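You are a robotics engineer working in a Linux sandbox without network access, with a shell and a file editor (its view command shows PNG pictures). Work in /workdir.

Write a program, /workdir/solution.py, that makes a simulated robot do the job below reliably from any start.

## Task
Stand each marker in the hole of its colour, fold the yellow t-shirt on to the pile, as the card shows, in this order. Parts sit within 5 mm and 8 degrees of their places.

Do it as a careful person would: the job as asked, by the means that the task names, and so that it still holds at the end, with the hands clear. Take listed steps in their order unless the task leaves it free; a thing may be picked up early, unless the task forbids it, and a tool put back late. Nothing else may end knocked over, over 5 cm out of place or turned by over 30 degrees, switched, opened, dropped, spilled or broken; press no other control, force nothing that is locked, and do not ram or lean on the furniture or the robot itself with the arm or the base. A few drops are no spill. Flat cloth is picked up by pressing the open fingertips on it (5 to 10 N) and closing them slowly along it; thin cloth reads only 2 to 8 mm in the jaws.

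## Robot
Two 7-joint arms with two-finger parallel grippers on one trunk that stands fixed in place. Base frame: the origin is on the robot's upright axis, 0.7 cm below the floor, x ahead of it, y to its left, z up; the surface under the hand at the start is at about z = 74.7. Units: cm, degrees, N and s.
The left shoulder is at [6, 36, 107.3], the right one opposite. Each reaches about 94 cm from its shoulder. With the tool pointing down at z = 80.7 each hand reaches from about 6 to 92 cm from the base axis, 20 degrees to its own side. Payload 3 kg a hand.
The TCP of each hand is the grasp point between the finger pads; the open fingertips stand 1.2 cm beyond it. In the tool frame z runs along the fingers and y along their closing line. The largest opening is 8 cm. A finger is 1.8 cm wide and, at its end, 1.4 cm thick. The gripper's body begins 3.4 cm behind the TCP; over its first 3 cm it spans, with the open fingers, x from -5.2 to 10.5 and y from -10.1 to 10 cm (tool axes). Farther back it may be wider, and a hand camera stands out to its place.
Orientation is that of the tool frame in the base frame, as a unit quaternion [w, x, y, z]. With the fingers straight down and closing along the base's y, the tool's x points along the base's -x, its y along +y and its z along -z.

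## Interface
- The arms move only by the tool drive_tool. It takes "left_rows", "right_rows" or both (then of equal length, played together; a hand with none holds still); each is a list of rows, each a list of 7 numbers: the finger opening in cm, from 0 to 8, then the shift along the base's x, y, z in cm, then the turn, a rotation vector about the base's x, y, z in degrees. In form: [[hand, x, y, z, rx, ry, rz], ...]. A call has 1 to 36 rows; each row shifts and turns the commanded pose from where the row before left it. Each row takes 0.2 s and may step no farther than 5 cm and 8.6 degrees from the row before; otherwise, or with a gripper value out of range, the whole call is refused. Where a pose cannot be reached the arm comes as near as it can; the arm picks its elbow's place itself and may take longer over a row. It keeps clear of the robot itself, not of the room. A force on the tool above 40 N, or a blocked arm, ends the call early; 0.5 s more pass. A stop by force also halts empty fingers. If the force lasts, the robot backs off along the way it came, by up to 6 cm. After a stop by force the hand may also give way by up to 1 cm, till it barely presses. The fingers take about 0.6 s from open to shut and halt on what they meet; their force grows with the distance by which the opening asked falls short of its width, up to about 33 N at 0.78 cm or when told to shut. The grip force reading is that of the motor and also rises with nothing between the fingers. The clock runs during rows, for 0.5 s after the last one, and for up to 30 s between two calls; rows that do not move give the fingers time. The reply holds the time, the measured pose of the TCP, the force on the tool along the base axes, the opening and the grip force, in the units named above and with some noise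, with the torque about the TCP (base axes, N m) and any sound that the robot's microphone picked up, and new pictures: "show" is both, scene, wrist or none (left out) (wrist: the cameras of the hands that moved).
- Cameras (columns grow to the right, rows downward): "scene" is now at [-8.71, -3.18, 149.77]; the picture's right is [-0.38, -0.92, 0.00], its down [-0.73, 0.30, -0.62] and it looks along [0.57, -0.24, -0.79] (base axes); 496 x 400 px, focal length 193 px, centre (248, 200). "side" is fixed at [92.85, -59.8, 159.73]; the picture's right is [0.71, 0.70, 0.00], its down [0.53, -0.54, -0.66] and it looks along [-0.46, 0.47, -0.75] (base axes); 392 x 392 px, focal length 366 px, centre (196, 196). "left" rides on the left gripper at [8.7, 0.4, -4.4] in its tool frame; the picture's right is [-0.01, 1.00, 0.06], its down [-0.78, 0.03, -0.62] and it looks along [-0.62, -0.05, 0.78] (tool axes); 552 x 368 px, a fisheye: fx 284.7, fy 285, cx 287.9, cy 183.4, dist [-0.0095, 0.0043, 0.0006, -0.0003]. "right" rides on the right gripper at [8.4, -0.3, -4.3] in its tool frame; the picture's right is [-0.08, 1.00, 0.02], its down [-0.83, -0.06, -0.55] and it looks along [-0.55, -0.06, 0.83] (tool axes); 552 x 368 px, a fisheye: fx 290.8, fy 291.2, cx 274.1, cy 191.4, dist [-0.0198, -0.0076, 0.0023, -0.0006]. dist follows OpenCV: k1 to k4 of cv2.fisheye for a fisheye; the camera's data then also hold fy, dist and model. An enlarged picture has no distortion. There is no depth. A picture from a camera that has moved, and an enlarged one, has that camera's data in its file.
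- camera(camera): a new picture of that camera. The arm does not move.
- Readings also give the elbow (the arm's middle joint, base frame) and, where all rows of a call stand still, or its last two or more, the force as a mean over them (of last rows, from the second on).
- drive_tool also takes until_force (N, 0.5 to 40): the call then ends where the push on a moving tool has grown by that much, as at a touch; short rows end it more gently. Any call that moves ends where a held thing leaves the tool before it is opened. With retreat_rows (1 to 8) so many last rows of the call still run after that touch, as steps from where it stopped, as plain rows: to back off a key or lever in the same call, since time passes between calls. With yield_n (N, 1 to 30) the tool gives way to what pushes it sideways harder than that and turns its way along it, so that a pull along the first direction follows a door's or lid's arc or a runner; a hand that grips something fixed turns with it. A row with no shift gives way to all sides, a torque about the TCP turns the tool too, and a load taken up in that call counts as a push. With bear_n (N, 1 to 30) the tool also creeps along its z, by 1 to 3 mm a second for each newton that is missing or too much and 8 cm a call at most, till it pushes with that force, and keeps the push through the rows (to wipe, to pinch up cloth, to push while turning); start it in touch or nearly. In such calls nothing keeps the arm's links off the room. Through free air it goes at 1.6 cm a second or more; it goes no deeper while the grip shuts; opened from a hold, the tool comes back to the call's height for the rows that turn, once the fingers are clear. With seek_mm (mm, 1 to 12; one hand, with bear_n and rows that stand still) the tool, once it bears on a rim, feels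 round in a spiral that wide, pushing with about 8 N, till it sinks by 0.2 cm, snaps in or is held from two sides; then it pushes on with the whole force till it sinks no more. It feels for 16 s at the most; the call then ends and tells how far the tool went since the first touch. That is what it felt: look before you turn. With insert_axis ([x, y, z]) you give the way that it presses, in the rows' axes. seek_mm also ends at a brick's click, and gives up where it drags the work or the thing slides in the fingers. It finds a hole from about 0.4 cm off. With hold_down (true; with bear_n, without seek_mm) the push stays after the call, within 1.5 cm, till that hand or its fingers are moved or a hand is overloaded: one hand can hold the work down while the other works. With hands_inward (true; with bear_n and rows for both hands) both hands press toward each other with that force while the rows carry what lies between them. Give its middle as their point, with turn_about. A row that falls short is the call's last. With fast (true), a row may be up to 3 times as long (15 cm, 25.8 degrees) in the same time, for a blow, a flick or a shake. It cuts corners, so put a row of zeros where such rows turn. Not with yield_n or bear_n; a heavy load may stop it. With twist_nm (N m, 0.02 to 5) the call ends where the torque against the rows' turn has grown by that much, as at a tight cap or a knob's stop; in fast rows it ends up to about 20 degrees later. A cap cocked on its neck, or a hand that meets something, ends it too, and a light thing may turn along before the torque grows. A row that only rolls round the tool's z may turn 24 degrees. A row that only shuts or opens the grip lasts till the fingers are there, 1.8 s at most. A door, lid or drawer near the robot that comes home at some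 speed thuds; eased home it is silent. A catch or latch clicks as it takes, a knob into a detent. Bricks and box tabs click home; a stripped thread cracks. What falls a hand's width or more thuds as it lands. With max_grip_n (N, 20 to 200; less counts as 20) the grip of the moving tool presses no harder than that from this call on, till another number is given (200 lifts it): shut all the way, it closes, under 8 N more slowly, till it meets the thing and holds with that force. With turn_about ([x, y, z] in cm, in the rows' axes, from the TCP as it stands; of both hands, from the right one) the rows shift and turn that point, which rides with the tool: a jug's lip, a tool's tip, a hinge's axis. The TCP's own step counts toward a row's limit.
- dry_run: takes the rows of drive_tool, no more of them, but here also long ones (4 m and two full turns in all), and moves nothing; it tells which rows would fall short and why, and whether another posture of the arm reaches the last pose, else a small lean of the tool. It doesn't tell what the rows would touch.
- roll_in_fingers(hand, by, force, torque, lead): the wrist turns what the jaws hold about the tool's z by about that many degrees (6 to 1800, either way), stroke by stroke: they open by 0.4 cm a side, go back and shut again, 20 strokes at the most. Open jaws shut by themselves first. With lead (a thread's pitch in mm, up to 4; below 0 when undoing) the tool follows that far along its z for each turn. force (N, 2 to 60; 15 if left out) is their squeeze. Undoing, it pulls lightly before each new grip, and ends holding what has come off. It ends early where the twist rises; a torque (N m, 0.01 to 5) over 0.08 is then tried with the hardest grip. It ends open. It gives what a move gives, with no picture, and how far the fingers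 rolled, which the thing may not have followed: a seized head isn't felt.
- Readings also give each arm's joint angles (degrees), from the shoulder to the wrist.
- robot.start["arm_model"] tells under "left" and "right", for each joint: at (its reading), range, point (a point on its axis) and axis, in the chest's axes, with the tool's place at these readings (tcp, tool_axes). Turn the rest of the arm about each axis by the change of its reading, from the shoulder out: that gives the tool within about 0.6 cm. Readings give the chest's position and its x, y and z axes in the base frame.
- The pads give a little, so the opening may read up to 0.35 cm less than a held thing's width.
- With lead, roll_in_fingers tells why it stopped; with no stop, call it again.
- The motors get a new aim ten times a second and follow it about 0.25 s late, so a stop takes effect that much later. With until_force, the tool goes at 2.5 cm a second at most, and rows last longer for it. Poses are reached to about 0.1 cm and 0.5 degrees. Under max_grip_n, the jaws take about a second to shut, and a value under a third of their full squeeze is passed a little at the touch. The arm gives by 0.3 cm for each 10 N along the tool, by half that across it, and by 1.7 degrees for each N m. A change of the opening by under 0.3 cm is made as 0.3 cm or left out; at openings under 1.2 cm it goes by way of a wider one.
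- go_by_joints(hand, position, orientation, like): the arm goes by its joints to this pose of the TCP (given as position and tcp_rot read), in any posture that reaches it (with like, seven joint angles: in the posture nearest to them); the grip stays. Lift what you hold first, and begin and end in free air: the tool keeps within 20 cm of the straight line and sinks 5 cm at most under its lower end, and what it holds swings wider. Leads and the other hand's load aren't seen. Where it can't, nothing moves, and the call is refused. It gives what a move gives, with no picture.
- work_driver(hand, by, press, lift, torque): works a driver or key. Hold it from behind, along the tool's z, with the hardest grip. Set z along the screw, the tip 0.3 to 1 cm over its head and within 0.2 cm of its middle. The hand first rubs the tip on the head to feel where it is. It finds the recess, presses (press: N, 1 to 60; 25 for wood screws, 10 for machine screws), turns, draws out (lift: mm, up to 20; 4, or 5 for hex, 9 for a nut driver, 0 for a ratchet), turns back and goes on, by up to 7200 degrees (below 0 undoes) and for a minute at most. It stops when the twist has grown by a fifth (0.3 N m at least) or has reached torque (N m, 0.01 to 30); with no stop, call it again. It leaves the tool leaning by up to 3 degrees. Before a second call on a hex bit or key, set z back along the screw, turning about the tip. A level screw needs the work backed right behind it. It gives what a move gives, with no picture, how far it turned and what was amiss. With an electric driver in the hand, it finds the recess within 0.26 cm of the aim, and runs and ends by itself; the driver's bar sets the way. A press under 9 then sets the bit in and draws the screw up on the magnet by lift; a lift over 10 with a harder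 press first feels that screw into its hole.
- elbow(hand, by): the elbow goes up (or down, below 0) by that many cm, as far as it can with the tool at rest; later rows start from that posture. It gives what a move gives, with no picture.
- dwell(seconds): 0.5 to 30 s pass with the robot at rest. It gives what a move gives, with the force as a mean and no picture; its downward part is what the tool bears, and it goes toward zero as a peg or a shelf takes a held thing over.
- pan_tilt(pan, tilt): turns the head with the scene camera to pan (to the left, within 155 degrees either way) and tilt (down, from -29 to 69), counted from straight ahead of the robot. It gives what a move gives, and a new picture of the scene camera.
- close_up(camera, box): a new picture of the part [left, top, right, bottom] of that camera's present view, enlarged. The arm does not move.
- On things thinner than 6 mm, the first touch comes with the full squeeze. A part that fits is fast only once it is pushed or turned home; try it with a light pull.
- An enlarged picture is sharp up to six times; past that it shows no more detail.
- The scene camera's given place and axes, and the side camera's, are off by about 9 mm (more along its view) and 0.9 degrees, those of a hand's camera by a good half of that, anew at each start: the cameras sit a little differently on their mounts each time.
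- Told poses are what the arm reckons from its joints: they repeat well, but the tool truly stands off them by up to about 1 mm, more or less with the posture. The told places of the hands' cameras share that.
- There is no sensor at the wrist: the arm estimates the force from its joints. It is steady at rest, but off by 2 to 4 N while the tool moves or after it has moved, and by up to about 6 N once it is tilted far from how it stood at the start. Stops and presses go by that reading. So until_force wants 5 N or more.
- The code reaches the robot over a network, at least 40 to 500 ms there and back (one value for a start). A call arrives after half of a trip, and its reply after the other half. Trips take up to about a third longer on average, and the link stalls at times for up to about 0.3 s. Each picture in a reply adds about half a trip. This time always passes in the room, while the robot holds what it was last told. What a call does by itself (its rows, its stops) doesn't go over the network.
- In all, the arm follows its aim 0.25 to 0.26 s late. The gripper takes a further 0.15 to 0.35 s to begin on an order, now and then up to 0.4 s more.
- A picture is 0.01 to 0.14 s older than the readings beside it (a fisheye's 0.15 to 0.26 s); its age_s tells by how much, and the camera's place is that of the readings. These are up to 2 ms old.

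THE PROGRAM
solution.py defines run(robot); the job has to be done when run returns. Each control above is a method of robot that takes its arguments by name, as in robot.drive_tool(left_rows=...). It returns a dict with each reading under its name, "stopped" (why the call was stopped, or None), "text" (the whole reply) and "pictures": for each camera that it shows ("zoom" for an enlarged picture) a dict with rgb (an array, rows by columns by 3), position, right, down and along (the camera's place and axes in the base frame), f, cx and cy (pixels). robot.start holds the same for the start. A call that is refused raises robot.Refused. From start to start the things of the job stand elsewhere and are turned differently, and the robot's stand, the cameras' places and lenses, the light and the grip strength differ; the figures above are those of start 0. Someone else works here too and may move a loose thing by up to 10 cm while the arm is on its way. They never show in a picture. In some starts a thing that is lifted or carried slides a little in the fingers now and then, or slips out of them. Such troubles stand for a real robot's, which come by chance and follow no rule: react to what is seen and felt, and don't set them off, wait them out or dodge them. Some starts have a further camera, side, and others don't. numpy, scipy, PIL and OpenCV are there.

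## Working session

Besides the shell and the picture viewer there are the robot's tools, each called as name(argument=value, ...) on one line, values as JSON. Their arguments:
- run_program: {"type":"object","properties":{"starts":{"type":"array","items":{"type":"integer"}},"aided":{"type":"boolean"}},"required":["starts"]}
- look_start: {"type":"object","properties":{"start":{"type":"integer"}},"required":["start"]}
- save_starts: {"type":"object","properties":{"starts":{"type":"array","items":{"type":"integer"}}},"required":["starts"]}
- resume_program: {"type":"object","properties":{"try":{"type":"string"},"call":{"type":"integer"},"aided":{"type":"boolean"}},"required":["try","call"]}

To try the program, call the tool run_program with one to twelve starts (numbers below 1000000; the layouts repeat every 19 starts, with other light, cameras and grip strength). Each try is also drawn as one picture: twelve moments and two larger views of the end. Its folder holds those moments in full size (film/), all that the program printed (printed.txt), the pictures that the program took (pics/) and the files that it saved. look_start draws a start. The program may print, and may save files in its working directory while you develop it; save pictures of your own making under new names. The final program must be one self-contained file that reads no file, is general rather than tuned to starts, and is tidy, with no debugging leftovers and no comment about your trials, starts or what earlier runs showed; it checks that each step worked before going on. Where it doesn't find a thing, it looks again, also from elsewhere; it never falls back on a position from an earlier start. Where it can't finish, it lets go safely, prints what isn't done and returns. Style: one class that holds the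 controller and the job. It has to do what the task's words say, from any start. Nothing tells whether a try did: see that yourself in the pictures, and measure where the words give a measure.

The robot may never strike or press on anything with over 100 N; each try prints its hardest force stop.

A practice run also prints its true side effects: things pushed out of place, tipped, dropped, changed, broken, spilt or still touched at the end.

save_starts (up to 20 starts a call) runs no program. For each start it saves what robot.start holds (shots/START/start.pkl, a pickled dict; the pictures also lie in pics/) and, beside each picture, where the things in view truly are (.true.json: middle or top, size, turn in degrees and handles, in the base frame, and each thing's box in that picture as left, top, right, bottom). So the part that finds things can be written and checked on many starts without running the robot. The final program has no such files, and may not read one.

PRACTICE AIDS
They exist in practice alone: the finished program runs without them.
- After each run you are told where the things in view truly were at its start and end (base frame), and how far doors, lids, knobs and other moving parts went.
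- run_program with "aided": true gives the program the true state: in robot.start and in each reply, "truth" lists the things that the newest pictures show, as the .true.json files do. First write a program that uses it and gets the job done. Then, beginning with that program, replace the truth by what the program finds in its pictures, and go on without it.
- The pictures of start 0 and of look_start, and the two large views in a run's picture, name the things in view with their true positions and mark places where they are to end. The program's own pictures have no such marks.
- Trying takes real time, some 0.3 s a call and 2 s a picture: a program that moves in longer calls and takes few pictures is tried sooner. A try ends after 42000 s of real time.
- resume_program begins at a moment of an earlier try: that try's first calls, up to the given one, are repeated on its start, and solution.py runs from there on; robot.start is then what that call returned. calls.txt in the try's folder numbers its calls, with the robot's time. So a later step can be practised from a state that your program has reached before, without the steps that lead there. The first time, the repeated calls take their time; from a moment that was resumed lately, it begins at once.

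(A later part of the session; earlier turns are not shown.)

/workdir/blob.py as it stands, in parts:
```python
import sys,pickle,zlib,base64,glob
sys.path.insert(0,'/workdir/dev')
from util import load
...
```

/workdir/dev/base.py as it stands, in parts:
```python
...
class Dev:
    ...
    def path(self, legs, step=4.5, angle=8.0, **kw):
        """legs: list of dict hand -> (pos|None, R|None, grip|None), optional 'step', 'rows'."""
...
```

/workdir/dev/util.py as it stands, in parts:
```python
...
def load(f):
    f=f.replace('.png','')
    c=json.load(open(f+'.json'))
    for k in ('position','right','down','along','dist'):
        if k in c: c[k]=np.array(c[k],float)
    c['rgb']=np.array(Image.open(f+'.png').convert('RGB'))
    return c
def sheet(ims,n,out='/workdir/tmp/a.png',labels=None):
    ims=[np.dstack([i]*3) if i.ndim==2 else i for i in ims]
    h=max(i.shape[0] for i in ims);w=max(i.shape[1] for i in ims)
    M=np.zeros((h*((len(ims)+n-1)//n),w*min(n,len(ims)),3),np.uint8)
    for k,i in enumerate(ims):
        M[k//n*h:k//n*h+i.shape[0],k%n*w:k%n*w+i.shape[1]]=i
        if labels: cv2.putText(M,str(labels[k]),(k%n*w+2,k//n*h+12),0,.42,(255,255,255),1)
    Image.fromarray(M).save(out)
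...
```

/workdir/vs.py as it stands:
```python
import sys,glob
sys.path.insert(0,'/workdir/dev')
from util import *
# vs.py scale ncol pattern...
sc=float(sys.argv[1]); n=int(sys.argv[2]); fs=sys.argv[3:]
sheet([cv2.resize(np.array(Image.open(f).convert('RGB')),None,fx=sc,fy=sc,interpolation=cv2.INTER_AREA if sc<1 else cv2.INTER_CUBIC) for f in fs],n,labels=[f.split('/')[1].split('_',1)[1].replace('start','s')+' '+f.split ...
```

run_program(starts=[0,1,2,3,4,5,6,7,8,11,12,16], aided=true)

```text
start 0: the program ran to its end; ended at 572 s after 159 calls; force stops 0; side effects: none; picture: runs/021_start0/film.png
truly, at the start (base frame, cm): fabric marker middle [45.6, -42.6, 76.0], turned 12.0 degrees; fabric marker middle [52.1, -41.7, 76.0], turned 11.0 degrees; fabric marker middle [40.9, -42.6, 76.0], turned -3.0 degrees; yellow t-shirt middle [49.7, -5.0, 77.5], its own corners (two of the hem, then the upper outer ends) [[56.0, -6.2, 75.8], [54.6, 0.5, 74.8], [40.3, 3.1, 75.0], [59.5, -2.9, 74.8]], the middle of its top edge [50.0, -6.4, 74.9], 21% lying open; folding card middle [87.5, -1.7, 87.9], turned -84.0 degrees; marker board middle [50.4, -41.3, 75.0], turned -82.0 degrees; marker stand middle [58.6, -40.1, 77.4], turned -82.0 degrees
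truly, at the end (base frame, cm): fabric marker middle [45.6, -42.6, 76.0], turned 12.0 degrees; fabric marker middle [52.1, -41.7, 76.0], turned 11.0 degrees; fabric marker middle [40.9, -42.6, 76.0], turned -3.0 degrees; yellow t-shirt middle [44.4, 31.4, 80.8], its own corners (two of the hem, then the upper outer ends) [[57.5, 30.2, 80.8], [53.6, 23.9, 79.4], [35.9, 22.9, 80.0], [47.3, 38.7, 78.6]], the middle of its top edge [52.7, 29.5, 81.8], 26% lying open

start 1: the program ran to its end; ended at 227 s after 72 calls; force stops 0; side effects: none; picture: runs/021_start1/film.png
truly, at the start (base frame, cm): fabric marker middle [43.0, -49.9, 75.1], turned 23.0 degrees; fabric marker middle [47.5, -49.5, 75.1], turned 10.0 degrees; fabric marker middle [37.3, -51.4, 75.1], turned 26.0 degrees; yellow t-shirt middle [49.2, -9.8, 76.8], its own corners (two of the hem, then the upper outer ends) [[42.9, -15.3, 73.9], [47.8, -16.2, 74.6], [52.6, -17.2, 73.8], [41.6, -9.6, 73.8]], the middle of its top edge [54.4, -10.2, 73.9], 18% lying open; marker board middle [47.2, -50.6, 74.0], turned -84.0 degrees; marker stand middle [56.5, -49.7, 76.6], turned -84.0 degrees; folded t-shirt middle [46.8, 17.9, 77.3]; folded t-shirt middle [46.9, 18.3, 75.3]; shirt board middle [46.5, 18.1, 74.0], turned -61.0 degrees
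truly, at the end (base frame, cm): fabric marker middle [43.0, -49.9, 75.1], turned 23.0 degrees; fabric marker middle [47.5, -49.5, 75.1], turned 10.0 degrees; fabric marker middle [37.3, -51.4, 75.1], turned 26.0 degrees; yellow t-shirt middle [53.2, -19.3, 75.2], its own corners (two of the hem, then the upper outer ends) [[38.8, -27.0, 77.0], [67.2, -15.3, 78.8], [75.1, -12.5, 74.0], [34.1, -24.3, 74.0]], the middle of its top edge [51.2, -12.3, 74.7], 35% lying open
EXC RuntimeError('the hands could not carry the t-shirt all the way')

start 2: the program ran to its end; ended at 431 s after 133 calls; force stops 0; side effects: none; picture: runs/021_start2/film.png
truly, at the start (base frame, cm): fabric marker middle [45.7, -29.2, 74.9], turned 14.0 degrees; fabric marker middle [52.2, -28.8, 74.9], turned 16.0 degrees; fabric marker middle [41.4, -31.5, 74.9], turned 16.0 degrees; yellow t-shirt middle [44.4, 10.6, 76.8], its own corners (two of the hem, then the upper outer ends) [[36.6, 9.6, 73.7], [43.7, 11.0, 73.7], [49.9, 1.0, 73.7], [38.5, 17.9, 73.7]], the middle of its top edge [52.9, 8.8, 74.1], 20% lying open; marker board middle [50.0, -28.6, 73.9], turned -79.0 degrees; marker stand middle [58.3, -27.0, 76.3], turned -79.0 degrees; folding card middle [87.9, 9.0, 86.9], turned -78.0 degrees
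truly, at the end (base frame, cm): fabric marker middle [45.7, -29.2, 74.9], turned 14.0 degrees; fabric marker middle [52.2, -28.8, 74.9], turned 16.0 degrees; fabric marker middle [41.4, -31.5, 74.9], turned 16.0 degrees; yellow t-shirt middle [48.5, 37.1, 80.0], its own corners (two of the hem, then the upper outer ends) [[53.1, 45.2, 78.2], [56.7, 32.9, 78.4], [50.4, 36.3, 79.5], [48.6, 44.2, 79.2]], the middle of its top edge [60.1, 38.6, 78.3], 28% lying open

start 3: the program ran to its end; ended at 470 s after 136 calls; force stops 1, the hardest at 42 N; side effects: none; picture: runs/021_start3/film.png
truly, at the start (base frame, cm): fabric marker middle [45.9, -36.7, 74.7], turned 5.0 degrees; fabric marker middle [49.5, -37.4, 74.7], turned 7.0 degrees; fabric marker middle [41.6, -39.3, 74.7], turned 17.0 degrees; yellow t-shirt middle [41.9, 1.1, 76.3], its own corners (two of the hem, then the upper outer ends) [[45.3, 4.5, 73.6], [41.7, -0.1, 74.5], [30.0, 2.7, 73.5], [52.8, -6.1, 73.5]], the middle of its top edge [32.6, -1.7, 73.6], 23% lying open; marker board middle [49.8, -37.2, 73.7], turned -83.0 degrees; marker stand middle [58.1, -36.2, 76.1], turned -83.0 degrees; folded t-shirt middle [57.7, 28.9, 77.0]; folded t-shirt middle [58.1, 29.1, 75.0]; shirt board middle [57.6, 29.3, 73.7], turned -109.0 degrees
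truly, at the end (base frame, cm): fabric marker middle [45.9, -36.7, 74.7], turned 5.0 degrees; fabric marker middle [49.5, -37.4, 74.7], turned 7.0 degrees; fabric marker middle [41.6, -39.3, 74.7], turned 17.0 degrees; yellow t-shirt middle [56.0, -4.1, 74.6], its own corners (two of the hem, then the upper outer ends) [[73.8, 5.7, 74.1], [74.5, -8.7, 75.9], [51.2, -11.1, 76.8], [52.4, 3.9, 77.1]], the middle of its top edge [38.0, -7.2, 74.4], 45% lying open
EXC RuntimeError('the hands could not carry the t-shirt all the way')

start 4: the program ran to its end; ended at 480 s after 138 calls; force stops 0; side effects: none; picture: runs/021_start4/film.png
truly, at the start (base frame, cm): fabric marker middle [40.5, -39.8, 75.3], turned 140.0 degrees; fabric marker middle [45.9, -40.7, 75.3], turned -45.0 degrees; fabric marker middle [35.7, -38.4, 75.3], turned -23.0 degrees; yellow t-shirt middle [42.4, -0.4, 76.9], its own corners (two of the hem, then the upper outer ends) [[33.9, -0.6, 74.9], [39.2, -4.7, 74.1], [51.3, -8.7, 74.1], [35.7, 1.5, 74.1]], the middle of its top edge [48.1, -0.7, 74.7], 20% lying open; marker board middle [44.9, -40.6, 74.3], turned -96.0 degrees; marker stand middle [53.6, -41.6, 76.6], turned -96.0 degrees
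truly, at the end (base frame, cm): fabric marker middle [40.5, -39.8, 75.3], turned 140.0 degrees; fabric marker middle [45.9, -40.7, 75.3], turned -45.0 degrees; fabric marker middle [35.7, -38.4, 75.3], turned -23.0 degrees; yellow t-shirt middle [41.0, -2.1, 75.5], its own corners (two of the hem, then the upper outer ends) [[29.8, 5.3, 74.4], [28.8, -3.4, 75.8], [44.6, -17.5, 74.1], [46.1, 9.3, 74.1]], the middle of its top edge [30.9, -3.4, 74.2], 33% lying open
EXC RuntimeError('the hands could not carry the t-shirt all the way')

start 5: the program ran to its end; ended at 402 s after 106 calls; force stops 1, the hardest at 59 N; side effects: none; picture: runs/021_start5/film.png
truly, at the start (base frame, cm): fabric marker middle [47.0, -20.9, 74.5], turned -138.0 degrees; fabric marker middle [52.1, -19.6, 74.5], turned -166.0 degrees; fabric marker middle [41.2, -21.1, 74.5], turned 24.0 degrees; yellow t-shirt middle [39.0, 18.2, 76.5], its own corners (two of the hem, then the upper outer ends) [[42.5, 23.3, 73.4], [38.1, 17.0, 74.8], [30.2, 23.1, 73.7], [48.8, 11.9, 73.4]], the middle of its top edge [31.4, 20.5, 73.4], 19% lying open; marker board middle [50.5, -19.6, 73.6], turned -86.0 degrees; marker stand middle [59.8, -19.0, 75.8], turned -86.0 degrees; folding card middle [86.7, 20.4, 86.5], turned -83.0 degrees
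truly, at the end (base frame, cm): fabric marker middle [47.0, -20.9, 74.5], turned -138.0 degrees; fabric marker middle [52.1, -19.6, 74.5], turned -166.0 degrees; fabric marker middle [41.2, -21.1, 74.5], turned 24.0 degrees; yellow t-shirt middle [42.7, 8.4, 74.7], its own corners (two of the hem, then the upper outer ends) [[28.4, 9.3, 74.9], [35.5, 0.3, 75.9], [45.0, -3.7, 73.5], [48.4, 25.3, 74.3]], the middle of its top edge [31.8, 9.4, 73.4], 37% lying open
EXC RuntimeError('the hands could not carry the t-shirt all the way')

start 6: the program ran to its end; ended at 358 s after 112 calls; force stops 0; side effects: none; picture: runs/021_start6/film.png
truly, at the start (base frame, cm): fabric marker middle [48.9, -24.6, 75.6], turned 7.0 degrees; fabric marker middle [55.2, -24.5, 75.6], turned -24.0 degrees; fabric marker middle [43.5, -23.0, 75.6], turned -7.0 degrees; yellow t-shirt middle [54.6, 16.4, 77.5], its own corners (two of the hem, then the upper outer ends) [[46.7, 16.6, 74.5], [54.0, 16.9, 74.4], [58.7, 6.2, 74.4], [49.8, 24.5, 74.4]], the middle of its top edge [62.8, 13.5, 74.8], 20% lying open; marker board middle [53.0, -23.7, 74.6], turned -95.0 degrees; marker stand middle [61.8, -24.5, 76.9], turned -95.0 degrees; folding card middle [96.0, 2.5, 87.6], turned -105.0 degrees
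truly, at the end (base frame, cm): fabric marker middle [48.8, -24.7, 75.6], turned 8.0 degrees; fabric marker middle [55.1, -24.7, 75.6], turned -23.0 degrees; fabric marker middle [43.4, -23.1, 75.6], turned -7.0 degrees; yellow t-shirt middle [56.2, 11.5, 76.4], its own corners (two of the hem, then the upper outer ends) [[70.9, 0.9, 75.7], [71.7, 12.3, 76.2], [44.3, 15.6, 76.5], [49.4, 4.9, 74.4]], the middle of its top edge [38.6, 14.8, 74.9], 25% lying open
EXC RuntimeError('the hands could not carry the t-shirt all the way')

start 7: the program ran to its end; ended at 230 s after 74 calls; force stops 0; side effects: none; picture: runs/021_start7/film.png
truly, at the start (base frame, cm): fabric marker middle [49.2, -30.8, 75.8], turned -165.0 degrees; fabric marker middle [54.1, -30.8, 75.8], turned 19.0 degrees; fabric marker middle [44.1, -32.2, 75.8], turned 23.0 degrees; yellow t-shirt middle [48.2, 5.6, 77.3], its own corners (two of the hem, then the upper outer ends) [[51.8, 7.5, 74.6], [44.4, 8.2, 74.6], [37.7, 5.0, 74.6], [50.6, -2.3, 74.6]], the middle of its top edge [39.8, 2.6, 75.6], 22% lying open; marker board middle [52.7, -31.7, 74.8], turned -84.0 degrees; marker stand middle [61.9, -30.6, 77.3], turned -84.0 degrees; folding card middle [90.0, 5.4, 87.7], turned -84.0 degrees
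truly, at the end (base frame, cm): fabric marker middle [49.2, -30.8, 75.8], turned -165.0 degrees; fabric marker middle [54.1, -30.8, 75.8], turned 19.0 degrees; fabric marker middle [44.1, -32.2, 75.8], turned 23.0 degrees; yellow t-shirt middle [52.0, 5.5, 76.0], its own corners (two of the hem, then the upper outer ends) [[68.1, 9.3, 75.2], [39.7, 11.8, 77.9], [32.0, 6.4, 74.6], [70.2, 2.0, 74.7]], the middle of its top edge [52.2, 0.6, 74.8], 34% lying open; folded t-shirt middle [42.6, 42.9, 78.0]
EXC RuntimeError('the hands could not carry the t-shirt all the way')

start 8: the program ran to its end; ended at 189 s after 68 calls; force stops 0; side effects: none; picture: runs/021_start8/film.png
truly, at the start (base frame, cm): fabric marker middle [50.5, -44.1, 76.1], turned -179.0 degrees; fabric marker middle [55.4, -44.7, 76.1], turned 20.0 degrees; fabric marker middle [43.8, -46.3, 76.1], turned 21.0 degrees; yellow t-shirt middle [45.2, -5.7, 78.0], its own corners (two of the hem, then the upper outer ends) [[50.2, -1.9, 75.0], [46.0, -4.6, 75.0], [36.0, -10.5, 74.9], [54.4, -7.8, 74.9]], the middle of its top edge [43.7, -14.0, 75.1], 21% lying open; marker board middle [53.6, -43.7, 75.1], turned -78.0 degrees; marker stand middle [62.9, -41.7, 77.6], turned -78.0 degrees
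truly, at the end (base frame, cm): fabric marker middle [50.5, -44.1, 76.1], turned -179.0 degrees; fabric marker middle [55.4, -44.7, 76.1], turned 20.0 degrees; fabric marker middle [43.8, -46.3, 76.1], turned 21.0 degrees; yellow t-shirt middle [54.1, -7.4, 76.8], its own corners (two of the hem, then the upper outer ends) [[51.2, -13.7, 76.2], [65.0, -9.7, 78.9], [69.0, -9.5, 74.9], [40.4, -6.5, 74.9]], the middle of its top edge [49.8, -4.7, 75.0], 29% lying open
EXC RuntimeError('the hands could not carry the t-shirt all the way')

start 11: the program ran to its end; ended at 663 s after 183 calls; force stops 0; side effects: none; picture: runs/021_start11/film.png
truly, at the start (base frame, cm): fabric marker middle [37.8, -52.3, 75.8], turned -35.0 degrees; fabric marker middle [44.9, -52.6, 75.8], turned 171.0 degrees; fabric marker middle [33.6, -52.0, 75.8], turned -26.0 degrees; yellow t-shirt middle [45.4, -14.8, 77.6], its own corners (two of the hem, then the upper outer ends) [[41.3, -20.0, 75.6], [39.7, -19.7, 74.7], [47.7, -23.7, 74.6], [37.8, -7.4, 74.6]], the middle of its top edge [51.9, -16.8, 75.0], 19% lying open; marker board middle [43.0, -53.4, 74.8], turned -98.0 degrees; marker stand middle [51.9, -54.5, 77.1], turned -98.0 degrees; folded t-shirt middle [57.1, 19.0, 78.1]; folded t-shirt middle [57.4, 19.2, 76.1]; shirt board middle [56.9, 19.5, 74.8], turned -111.0 degrees
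truly, at the end (base frame, cm): fabric marker middle [37.8, -52.3, 75.8], turned -35.0 degrees; fabric marker middle [44.9, -52.6, 75.8], turned 171.0 degrees; fabric marker middle [33.6, -52.0, 75.8], turned -26.0 degrees; yellow t-shirt middle [54.2, 18.6, 80.1], its own corners (two of the hem, then the upper outer ends) [[68.6, 24.6, 79.0], [61.5, 7.5, 79.6], [46.8, 11.6, 76.6], [55.0, 32.2, 78.6]], the middle of its top edge [62.3, 17.7, 81.8], 31% lying open

start 12: the program ran to its end; ended at 508 s after 149 calls; force stops 0; side effects: none; picture: runs/021_start12/film.png
truly, at the start (base frame, cm): fabric marker middle [51.1, -47.6, 75.1], turned -178.0 degrees; fabric marker middle [55.5, -46.5, 75.1], turned -176.0 degrees; fabric marker middle [47.4, -50.3, 75.1], turned 177.0 degrees; yellow t-shirt middle [44.9, -10.2, 77.4], its own corners (two of the hem, then the upper outer ends) [[37.8, -13.0, 74.0], [44.4, -14.9, 74.0], [54.9, -10.4, 74.1], [34.9, -10.0, 73.9]], the middle of its top edge [42.0, -11.2, 74.1], 18% lying open; marker board middle [55.4, -46.9, 74.1], turned -69.0 degrees; marker stand middle [64.2, -43.6, 76.6], turned -69.0 degrees; folded t-shirt middle [58.4, 20.8, 77.4]; folded t-shirt middle [58.6, 21.2, 75.4]; shirt board middle [58.1, 21.1, 74.1], turned -78.0 degrees
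truly, at the end (base frame, cm): fabric marker middle [51.1, -47.6, 75.1], turned -178.0 degrees; fabric marker middle [55.5, -46.5, 75.1], turned -176.0 degrees; fabric marker middle [47.4, -50.3, 75.1], turned 177.0 degrees; yellow t-shirt middle [45.0, -13.8, 75.3], its own corners (two of the hem, then the upper outer ends) [[35.0, -4.5, 75.9], [36.9, -16.0, 78.2], [53.5, -24.5, 73.9], [48.2, -4.3, 73.9]], the middle of its top edge [35.2, -17.1, 74.0], 33% lying open
EXC RuntimeError('the t-shirt is not folded in half')

start 16: the program ran to its end; ended at 254 s after 85 calls; force stops 0; side effects: none; picture: runs/021_start16/film.png
truly, at the start (base frame, cm): fabric marker middle [50.7, -14.0, 75.5], turned 173.0 degrees; fabric marker middle [54.9, -13.1, 75.5], turned -15.0 degrees; fabric marker middle [45.8, -12.6, 75.5], turned -28.0 degrees; yellow t-shirt middle [45.5, 23.6, 77.2], its own corners (two of the hem, then the upper outer ends) [[56.4, 24.9, 74.4], [49.1, 25.4, 74.3], [46.4, 18.3, 74.3], [42.8, 15.2, 74.3]], the middle of its top edge [37.3, 20.4, 74.3], 23% lying open; marker board middle [54.4, -13.2, 74.5], turned -92.0 degrees; marker stand middle [63.5, -13.5, 76.9], turned -92.0 degrees; folding card middle [92.9, 23.0, 87.5], turned -85.0 degrees
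truly, at the end (base frame, cm): fabric marker middle [50.7, -14.0, 75.5], turned 173.0 degrees; fabric marker middle [54.9, -13.1, 75.5], turned -15.0 degrees; fabric marker middle [45.8, -12.6, 75.5], turned -28.0 degrees; yellow t-shirt middle [56.2, 21.0, 75.9], its own corners (two of the hem, then the upper outer ends) [[39.3, 11.8, 75.8], [34.5, 25.3, 74.7], [58.8, 17.3, 74.3], [70.0, 15.0, 76.4]], the middle of its top edge [72.0, 19.4, 76.5], 36% lying open
EXC RuntimeError('the hands could not carry the t-shirt all the way')
```

```bash
cd /workdir; head -1 runs/021_start0/log.txt; for s in 1 3 4 5 6 7 8 16; do echo == $s; grep -B3 -m1 Traceback runs/021_start$s/log.txt | grep "^#" | tail -1 | cut -c1-420; done; for s in 0 1 2 3 4 5 6 7 8 11 12 16; do echo -n "$s: "; grep -o "real=[0-9]*" runs/021_start$s/log.txt | tail -1; done | tr '\n' ' '; python3 vs.py 0.6 8 runs/021_start0/v*.png runs/021_start2/v*.png
```

```text
/workdir/runs/021_start0
== 1
#65 t=202.8 real=2035 drive_tool carry<lay_out<spread_by_hem l[65.65, -20.5, 119.53] F[0.8, 0.8, 1.4] gap0.4 q[44, 52, -2, 28, 1, 78, -132] r[37.89, -25.85, 119.68] F[0.2, 0.8, -0.7] gap0.26 q[-39, -56, 36, 136, 30, 94, -20] 
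== 3
#131 t=455.7 real=3901 drive_tool carry<fold_hem_up<fold_shirt l[70.44, 0.83, 75.63] F[-1.5, -1.9, 0.2] gap0.67 q[12, 56, 17, 90, 11, 23, -66] r[72.71, -5.06, 75.72] F[2.2, 1.0, -2.2] gap0.4 q[21, 58, 1, 77, 30, 46, -104] STOP stopped in row 2 (left hand): the arm was blocked (hand on the other arm); the commanded pose is now the measured one
== 4
#132 t=461.1 real=3904 drive_tool carry<fold_hem_up<fold_shirt l[37.53, 2.77, 83.24] F[-0.9, -1.4, -0.2] gap0.67 q[-16, 23, 55, 152, 2, 4, -64] r[35.88, -4.95, 83.26] F[3.0, 0.6, 1.5] gap0.26 q[57, 10, -6, 151, 64, 13, -92] STOP stopped in row 14 (left hand): the arm was blocked (arm near the other arm); the commanded pose is now the measured one
== 5
#99 t=378.1 real=3129 drive_tool carry<fold_hem_up<fold_shirt l[36.85, 8.6, 80.95] F[-1.9, 1.1, 0.1] gap0.45 q[-19, 24, 53, 161, 8, -10, -50] r[38.91, 3.79, 81.25] F[-0.2, -3.3, -0.5] gap0.36 q[0, 31, 47, 139, 37, 6, -106] STOP stopped in row 14 (right hand): the force on the tool passed its limit at 59 N (the readings are from after the stop) (hand on the other arm); the com
== 6
#105 t=337.3 real=3394 drive_tool carry<lay_out<spread_by_hem l[43.82, 18.58, 120.36] F[-1.3, -1.4, 0.6] gap0.17 q[-19, -33, 34, 125, 18, 84, 3] r[71.3, 12.74, 120.13] F[0.1, 0.6, -1.1] gap0.29 q[22, 55, 49, 30, -43, 82, -130] 
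== 7
#68 t=212.3 real=2126 drive_tool carry<lay_out<spread_by_hem l[38.26, 12.94, 120.5] F[1.3, -1.5, -1.8] gap0.25 q[-3, -35, 29, 128, 16, 84, 15] r[66.03, 9.21, 120.31] F[0.2, -0.6, 0.0] gap0.21 q[27, 46, 28, 33, -21, 96, -133] 
== 8
#62 t=171.1 real=1753 drive_tool carry<lay_out<spread_by_hem l[67.43, -10.61, 120.91] F[-3.7, 1.9, 2.4] gap0.34 q[40, 48, -8, 29, 6, 92, -139] r[39.68, -14.7, 120.87] F[1.4, 2.0, 0.1] gap0.34 q[-8, -35, 30, 127, 17, 85, 10] 
== 16
#79 t=237.4 real=2083 drive_tool carry<lay_out<spread_by_hem l[39.3, 20.41, 120.11] F[4.5, 0.2, -0.5] gap0.45 q[5, -36, 15, 132, 9, 83, 18] r[66.52, 22.01, 120.08] F[-1.7, -0.5, 0.0] gap0.39 q[28, 39, 27, 59, -22, 50, -132] 
0: real=4472 1: real=2172 2: real=3873 3: real=3930 4: real=3934 5: real=3176 6: real=3470 7: real=2241 8: real=1866 11: real=4980 12: real=4002 16: real=2153 
```

View /workdir/tmp/a.png

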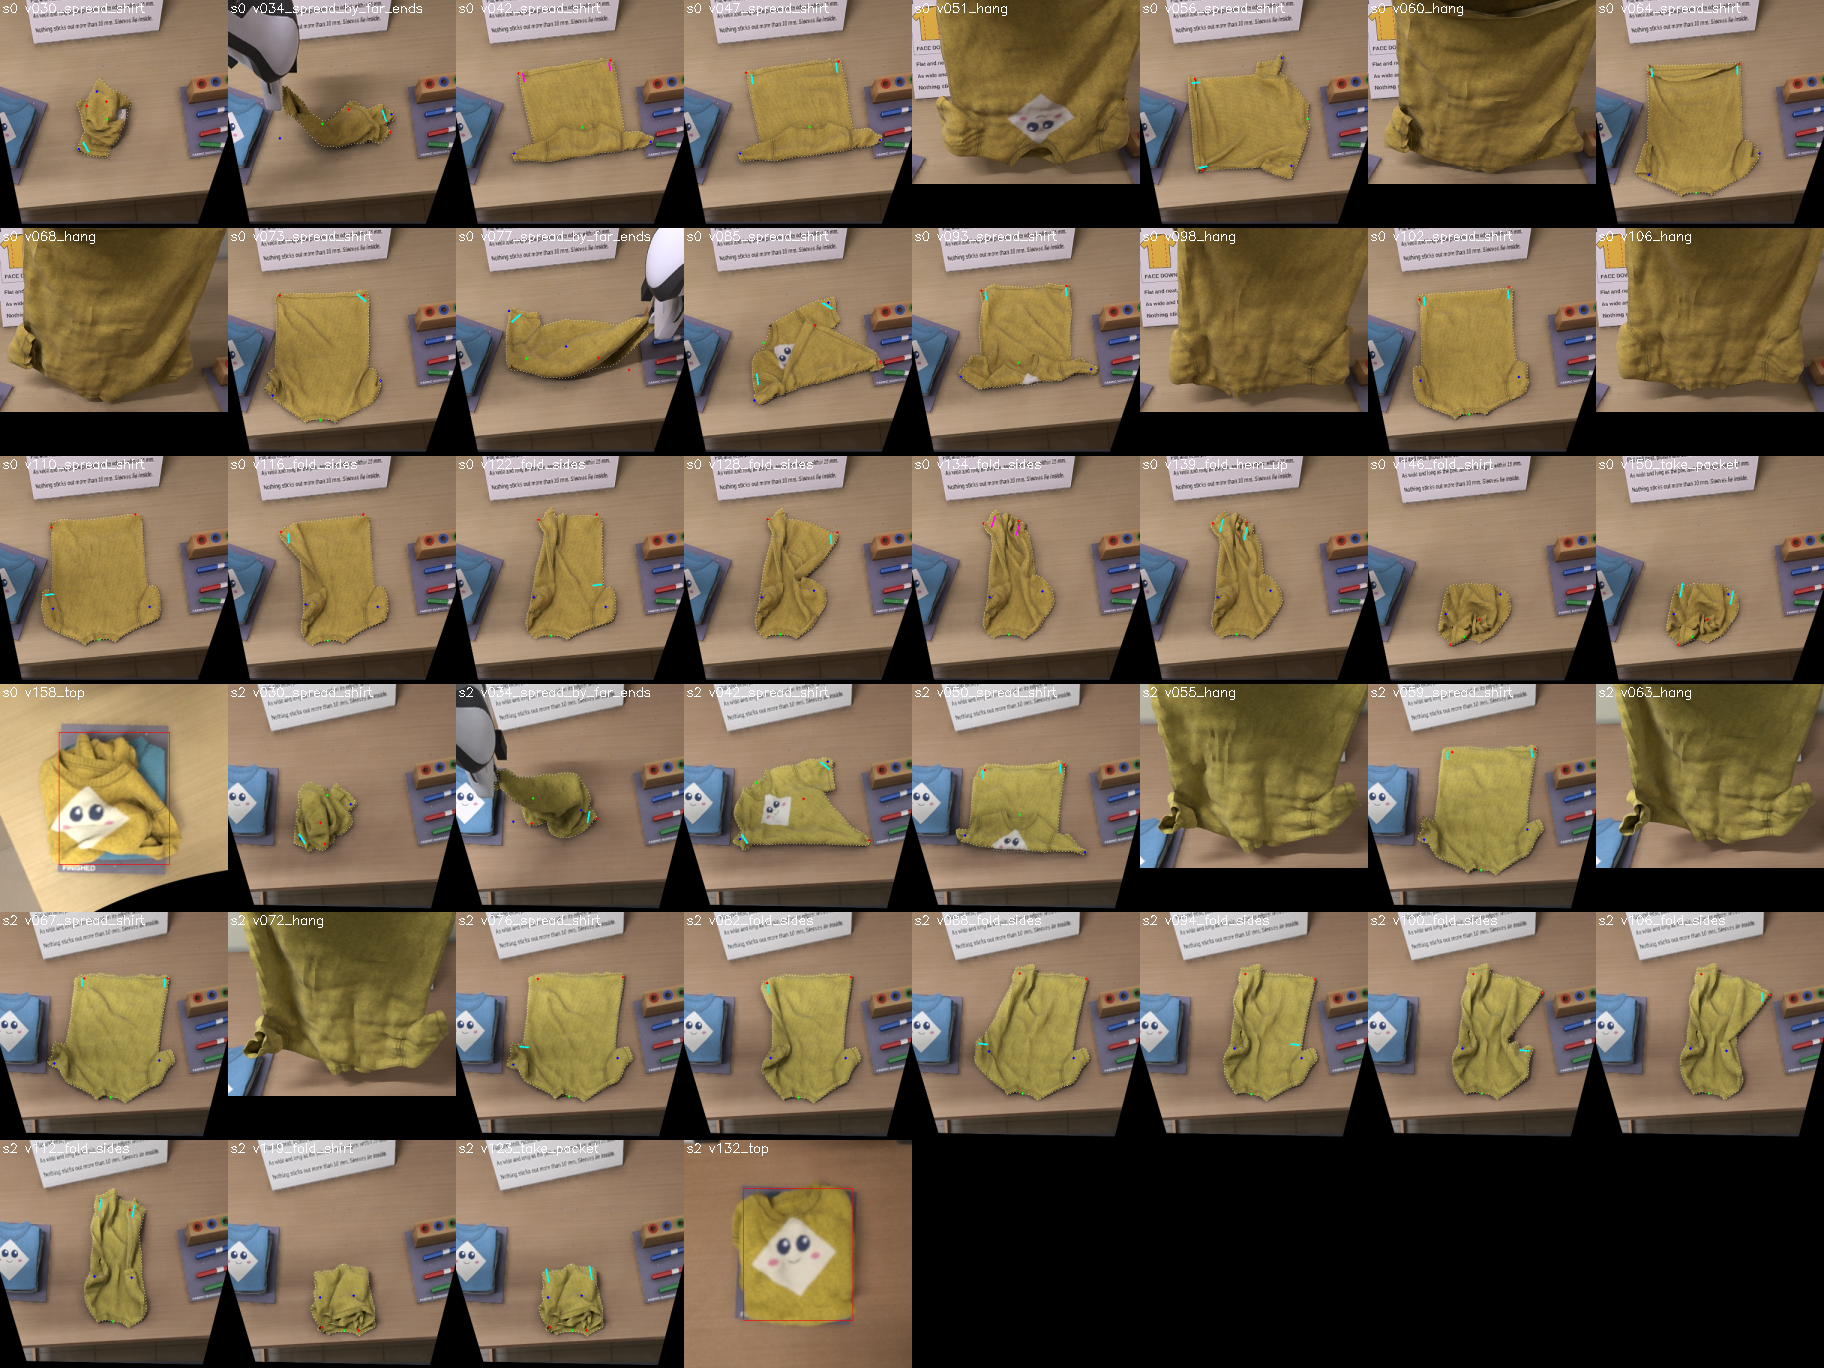

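```bash
cd /workdir && cat > vs.py <<'E'
import sys,glob
sys.path.insert(0,'/workdir/dev')
from util import *
# vs.py scale ncol pattern...
sc=float(sys.argv[1]); n=int(sys.argv[2]); fs=sys.argv[3:]
def get(f):
    im=np.array(Image.open(f).convert('RGB'))
    if im.shape[0]==380 and 'top' not in f: c=im.shape[1]//2; im=im[45:345,c-150:c+150]
    elif im.shape[1]==380: im=cv2.resize(im,None,fx=300/380,fy=300/380,interpolation=cv2.INTER_AREA)
    return cv2.resize(im,None,fx=sc,fy=sc,interpolation=cv2.INTER_AREA if sc<1 else cv2.INTER_CUBIC)
sheet([get(f) for f in fs],n,labels=[f.split('/')[1].split('_',1)[1].replace('start','s')+' '+f.split('/')[-1][1:-4].replace('spread_','').replace('fold_','') for f in fs])
E
python3 vs.py 0.6 10 $(ls runs/021_start{3,4,5,11,12}/v*.png | grep -v -E "hang|fold_shirt")
```

```text
(no output)
```

View /workdir/tmp/a.png

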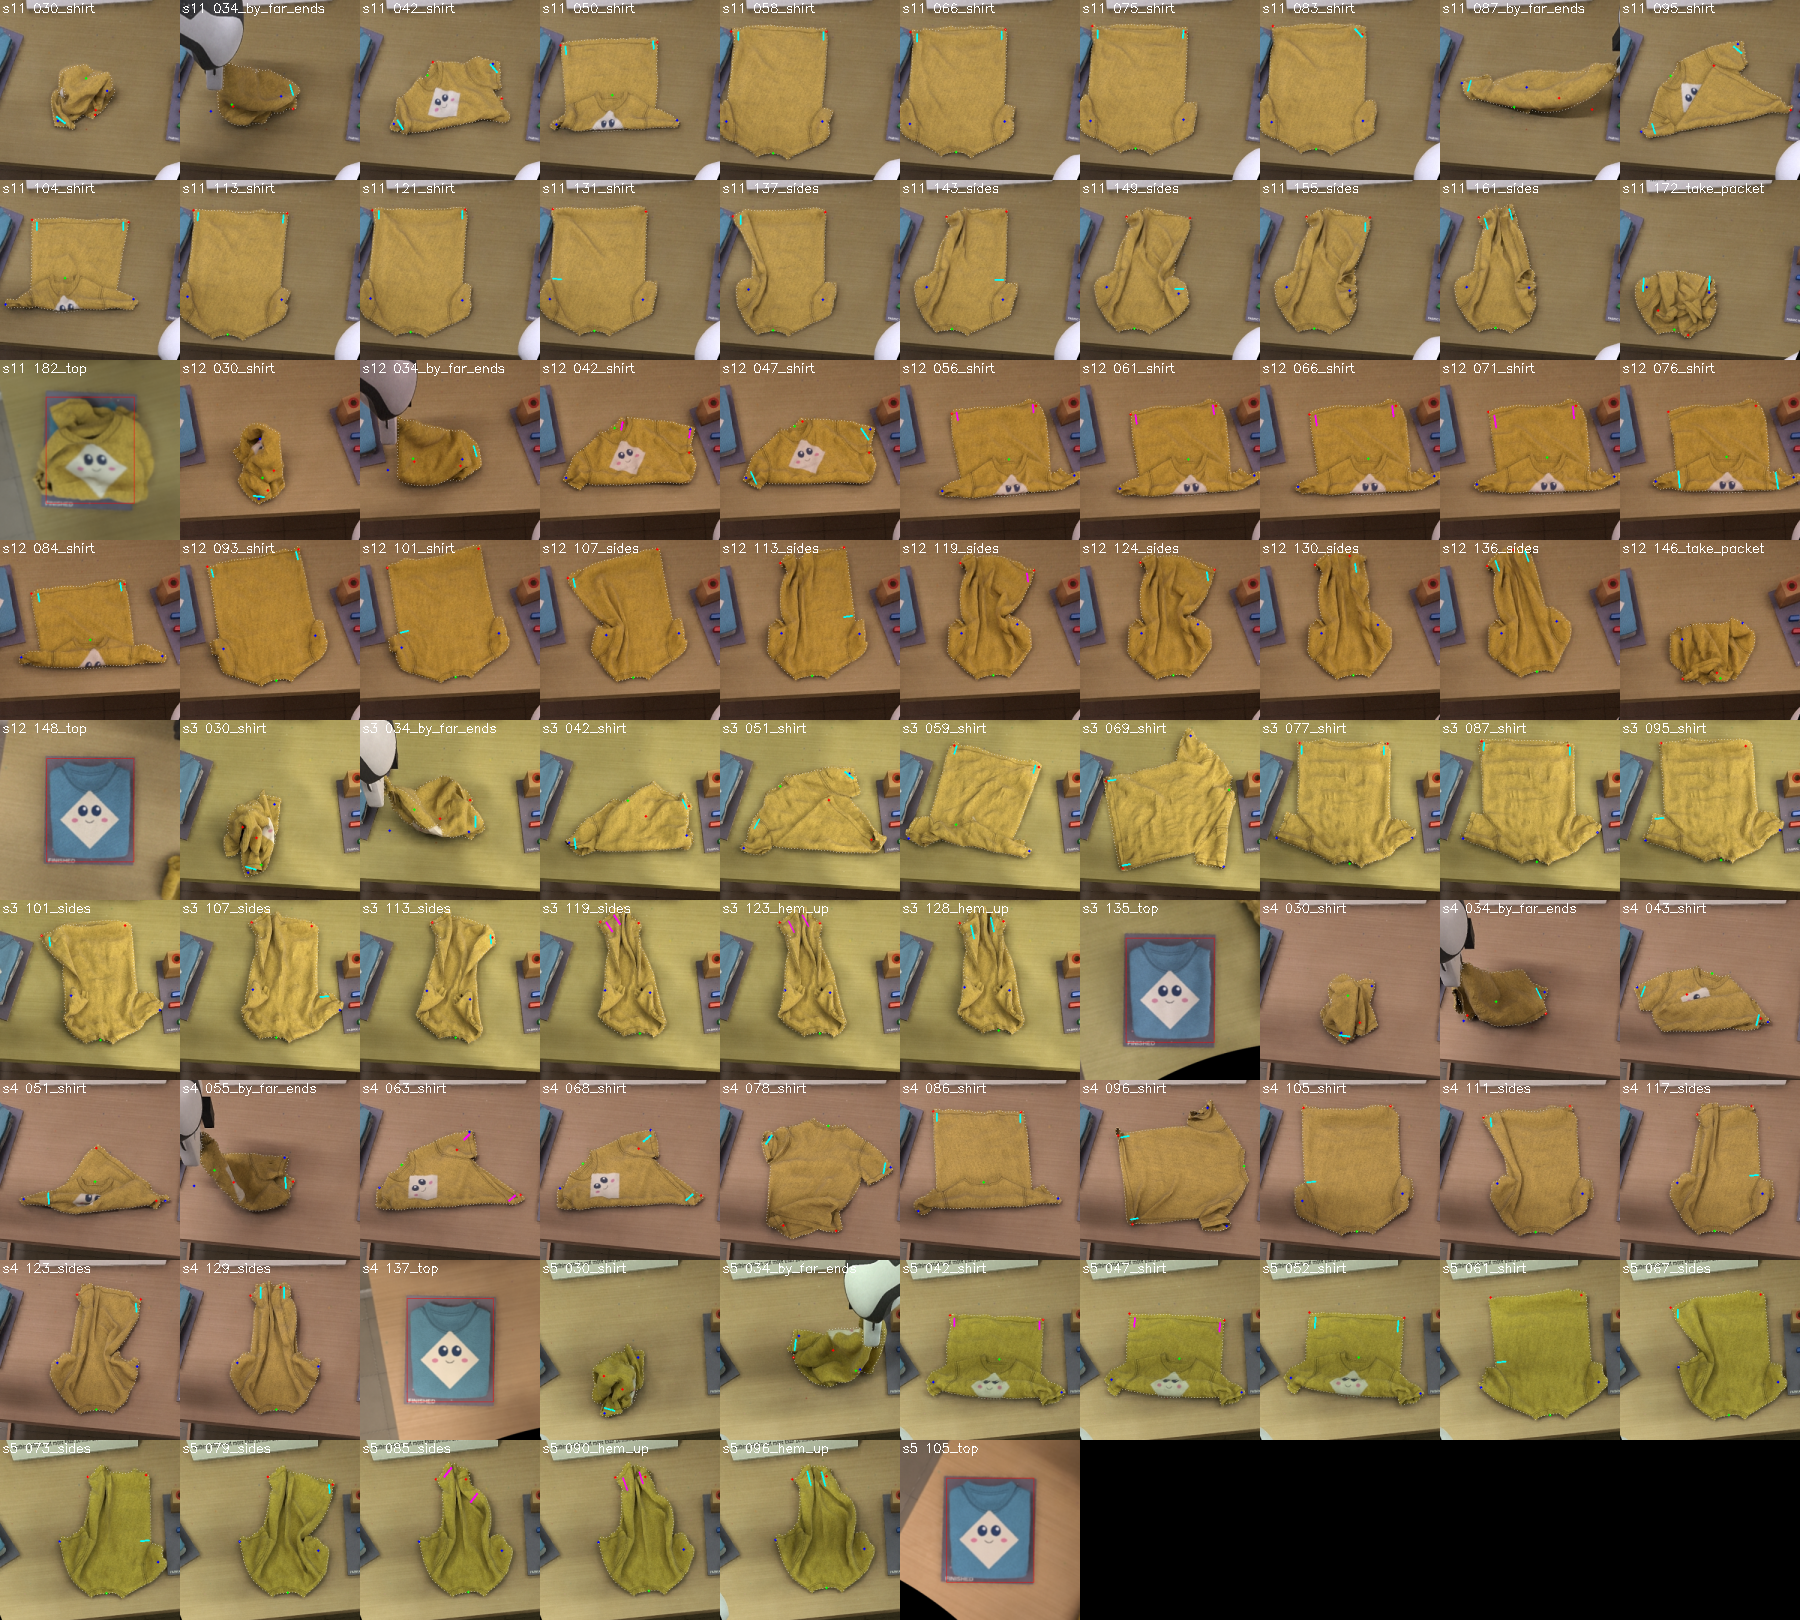

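```bash
cd /workdir && python3 - <<'E'
import pickle
s=pickle.load(open('shots/0/start.pkl','rb'))
for h in ('left','right'):
    m=s['arm_model'][h]; print(h,[j['range'] for j in m['joints']] if 'joints' in m else m.keys())
E
cat dev/kin.py | head -60; for s in 3 4 0; do grep -A4 -m1 "faces_robot True" runs/021_start$s/log.txt | grep carry| cut -c1-260; done; grep -A3 -m1 "faces_robot True" runs/021_start16/log.txt | cut -c1-260; sed -n 79,80p runs/021_start16/calls.txt | cut -c1-400
```

```text
left dict_keys(['at', 'range', 'point', 'axis', 'slides', 'tcp', 'tool_axes'])
right dict_keys(['at', 'range', 'point', 'axis', 'slides', 'tcp', 'tool_axes'])
import pickle, numpy as np
from scipy.spatial.transform import Rotation
from scipy.optimize import least_squares
from base import *
M=pickle.load(open('/workdir/shots/0/start.pkl','rb'))['arm_model']
def rod(a,t):
    K=np.array([[0,-a[2],a[1]],[a[2],0,-a[0]],[-a[1],a[0],0]]); return np.eye(3)+np.sin(t)*K+(1-np.cos(t))*K@K
def fk(h,q):
    m=M[h]; R=np.eye(3); t=np.array([0,0,107.3]); P=[];A=[]
    for i in range(7):
        a=unit(m['axis'][i]); p=np.array(m['point'][i]); r=rod(a,np.radians(q[i]-m['at'][i]))
        P.append(R@p+t);A.append(R@a)
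        t=t+R@(p-r@p); R=R@r
    return R@m['tcp']+t, R@np.array(m['tool_axes']).T, np.array(P),np.array(A)
def ik(h,p,R,q0,it=60):
    rg=np.array(M[h]['range']); q=np.array(q0,float)
    for k in range(it):
        t,r,P,A=fk(h,q)
        e=np.r_[(p-t)/30,Rotation.from_matrix(R@r.T).as_rotvec()]
        J=np.r_[np.cross(A,t-P).T/30,A.T]
        Ji=J.T@np.linalg.inv(J@J.T+1e-3*np.eye(6))
        g=np.maximum(0,rg[:,0]+30-q)-np.maximum(0,q-rg[:,1]+30); 
        dq=np.degrees(Ji@e)+(np.eye(7)-Ji@J)@g*(0.3 if k<it-10 else 0)
        q=np.clip(q+dq/max(1,abs(dq).max()/15),rg[:,0],rg[:,1])
    return q,np.linalg.norm(e)*30,np.minimum(q-rg[:,0],rg[:,1]-q).min()
#65 t=200.4 real=2023 drive_tool carry<lay_out<spread_by_hem l[62.14, 3.15, 87.39] F[-1.1, -0.1, -2.6] gap0.38 q[40, 32, -11, 104, 8, 44, -145] r[34.64, -1.78, 87.59] F[2.2, 1.5, -2.9] gap0.46 q[-16, 10, 63, 147, -17, 30, 52] 
#66 t=202.3 real=2048 drive_tool carry<lay_out<spread_by_hem l[60.04, 14.74, 75.87] F[-2.0, -0.3, -1.2] gap0.38 q[31, 37, -9, 118, 12, 26, -157] r[32.6, 9.78, 75.99] F[2.0, 0.8, -0.6] gap0.46 q[21, 39, 34, 126, -46, 29, 81] 
#74 t=242.0 real=2455 drive_tool carry<lay_out<spread_by_hem l[62.41, 2.41, 88.18] F[-0.3, 0.0, -2.1] gap0.19 q[45, 33, -16, 103, 12, 46, -151] r[34.71, -0.13, 88.39] F[-1.8, -1.1, 0.8] gap0.42 q[-50, -22, 105, 143, 36, 37, 20] 
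#75 t=243.7 real=2479 drive_tool carry<lay_out<spread_by_hem l[61.29, 14.07, 76.65] F[-1.3, -0.5, 1.2] gap0.19 q[36, 38, -14, 115, 17, 28, -164] r[33.7, 11.62, 76.78] F[0.3, -1.7, 0.4] gap0.42 q[-73, -45, 136, 121, 55, 37, 18] 
#52 t=153.7 real=1245 drive_tool carry<lay_out<spread_by_hem l[64.45, -14.57, 103.89] F[0.2, 1.1, -0.6] gap0.38 q[39, 42, 3, 64, -3, 69, -133] r[36.85, -17.0, 103.83] F[-1.4, 0.6, -1.0] gap0.43 q[0, -36, 30, 154, 20, 60, 10] 
#53 t=157.4 real=1312 drive_tool carry<lay_out<spread_by_hem l[62.02, 12.62, 77.29] F[0.9, 0.0, 0.2] gap0.38 q[24, 38, -1, 113, 0, 30, -152] r[34.45, 10.01, 77.39] F[-0.4, -0.2, 0.0] gap0.43 q[21, 37, 33, 125, -42, 30, 82] 
faces_robot True
#79 t=237.4 real=2083 drive_tool carry<lay_out<spread_by_hem l[39.3, 20.41, 120.11] F[4.5, 0.2, -0.5] gap0.45 q[5, -36, 15, 132, 9, 83, 18] r[66.52, 22.01, 120.08] F[-1.7, -0.5, 0.0] gap0.39 q[28, 39, 27, 59, -22, 50, -132] 
Traceback (most recent call last):
  File "solution.py", line 1585, in guarded
79 237.4 s drive_tool
80 238.3 s drive_tool
```

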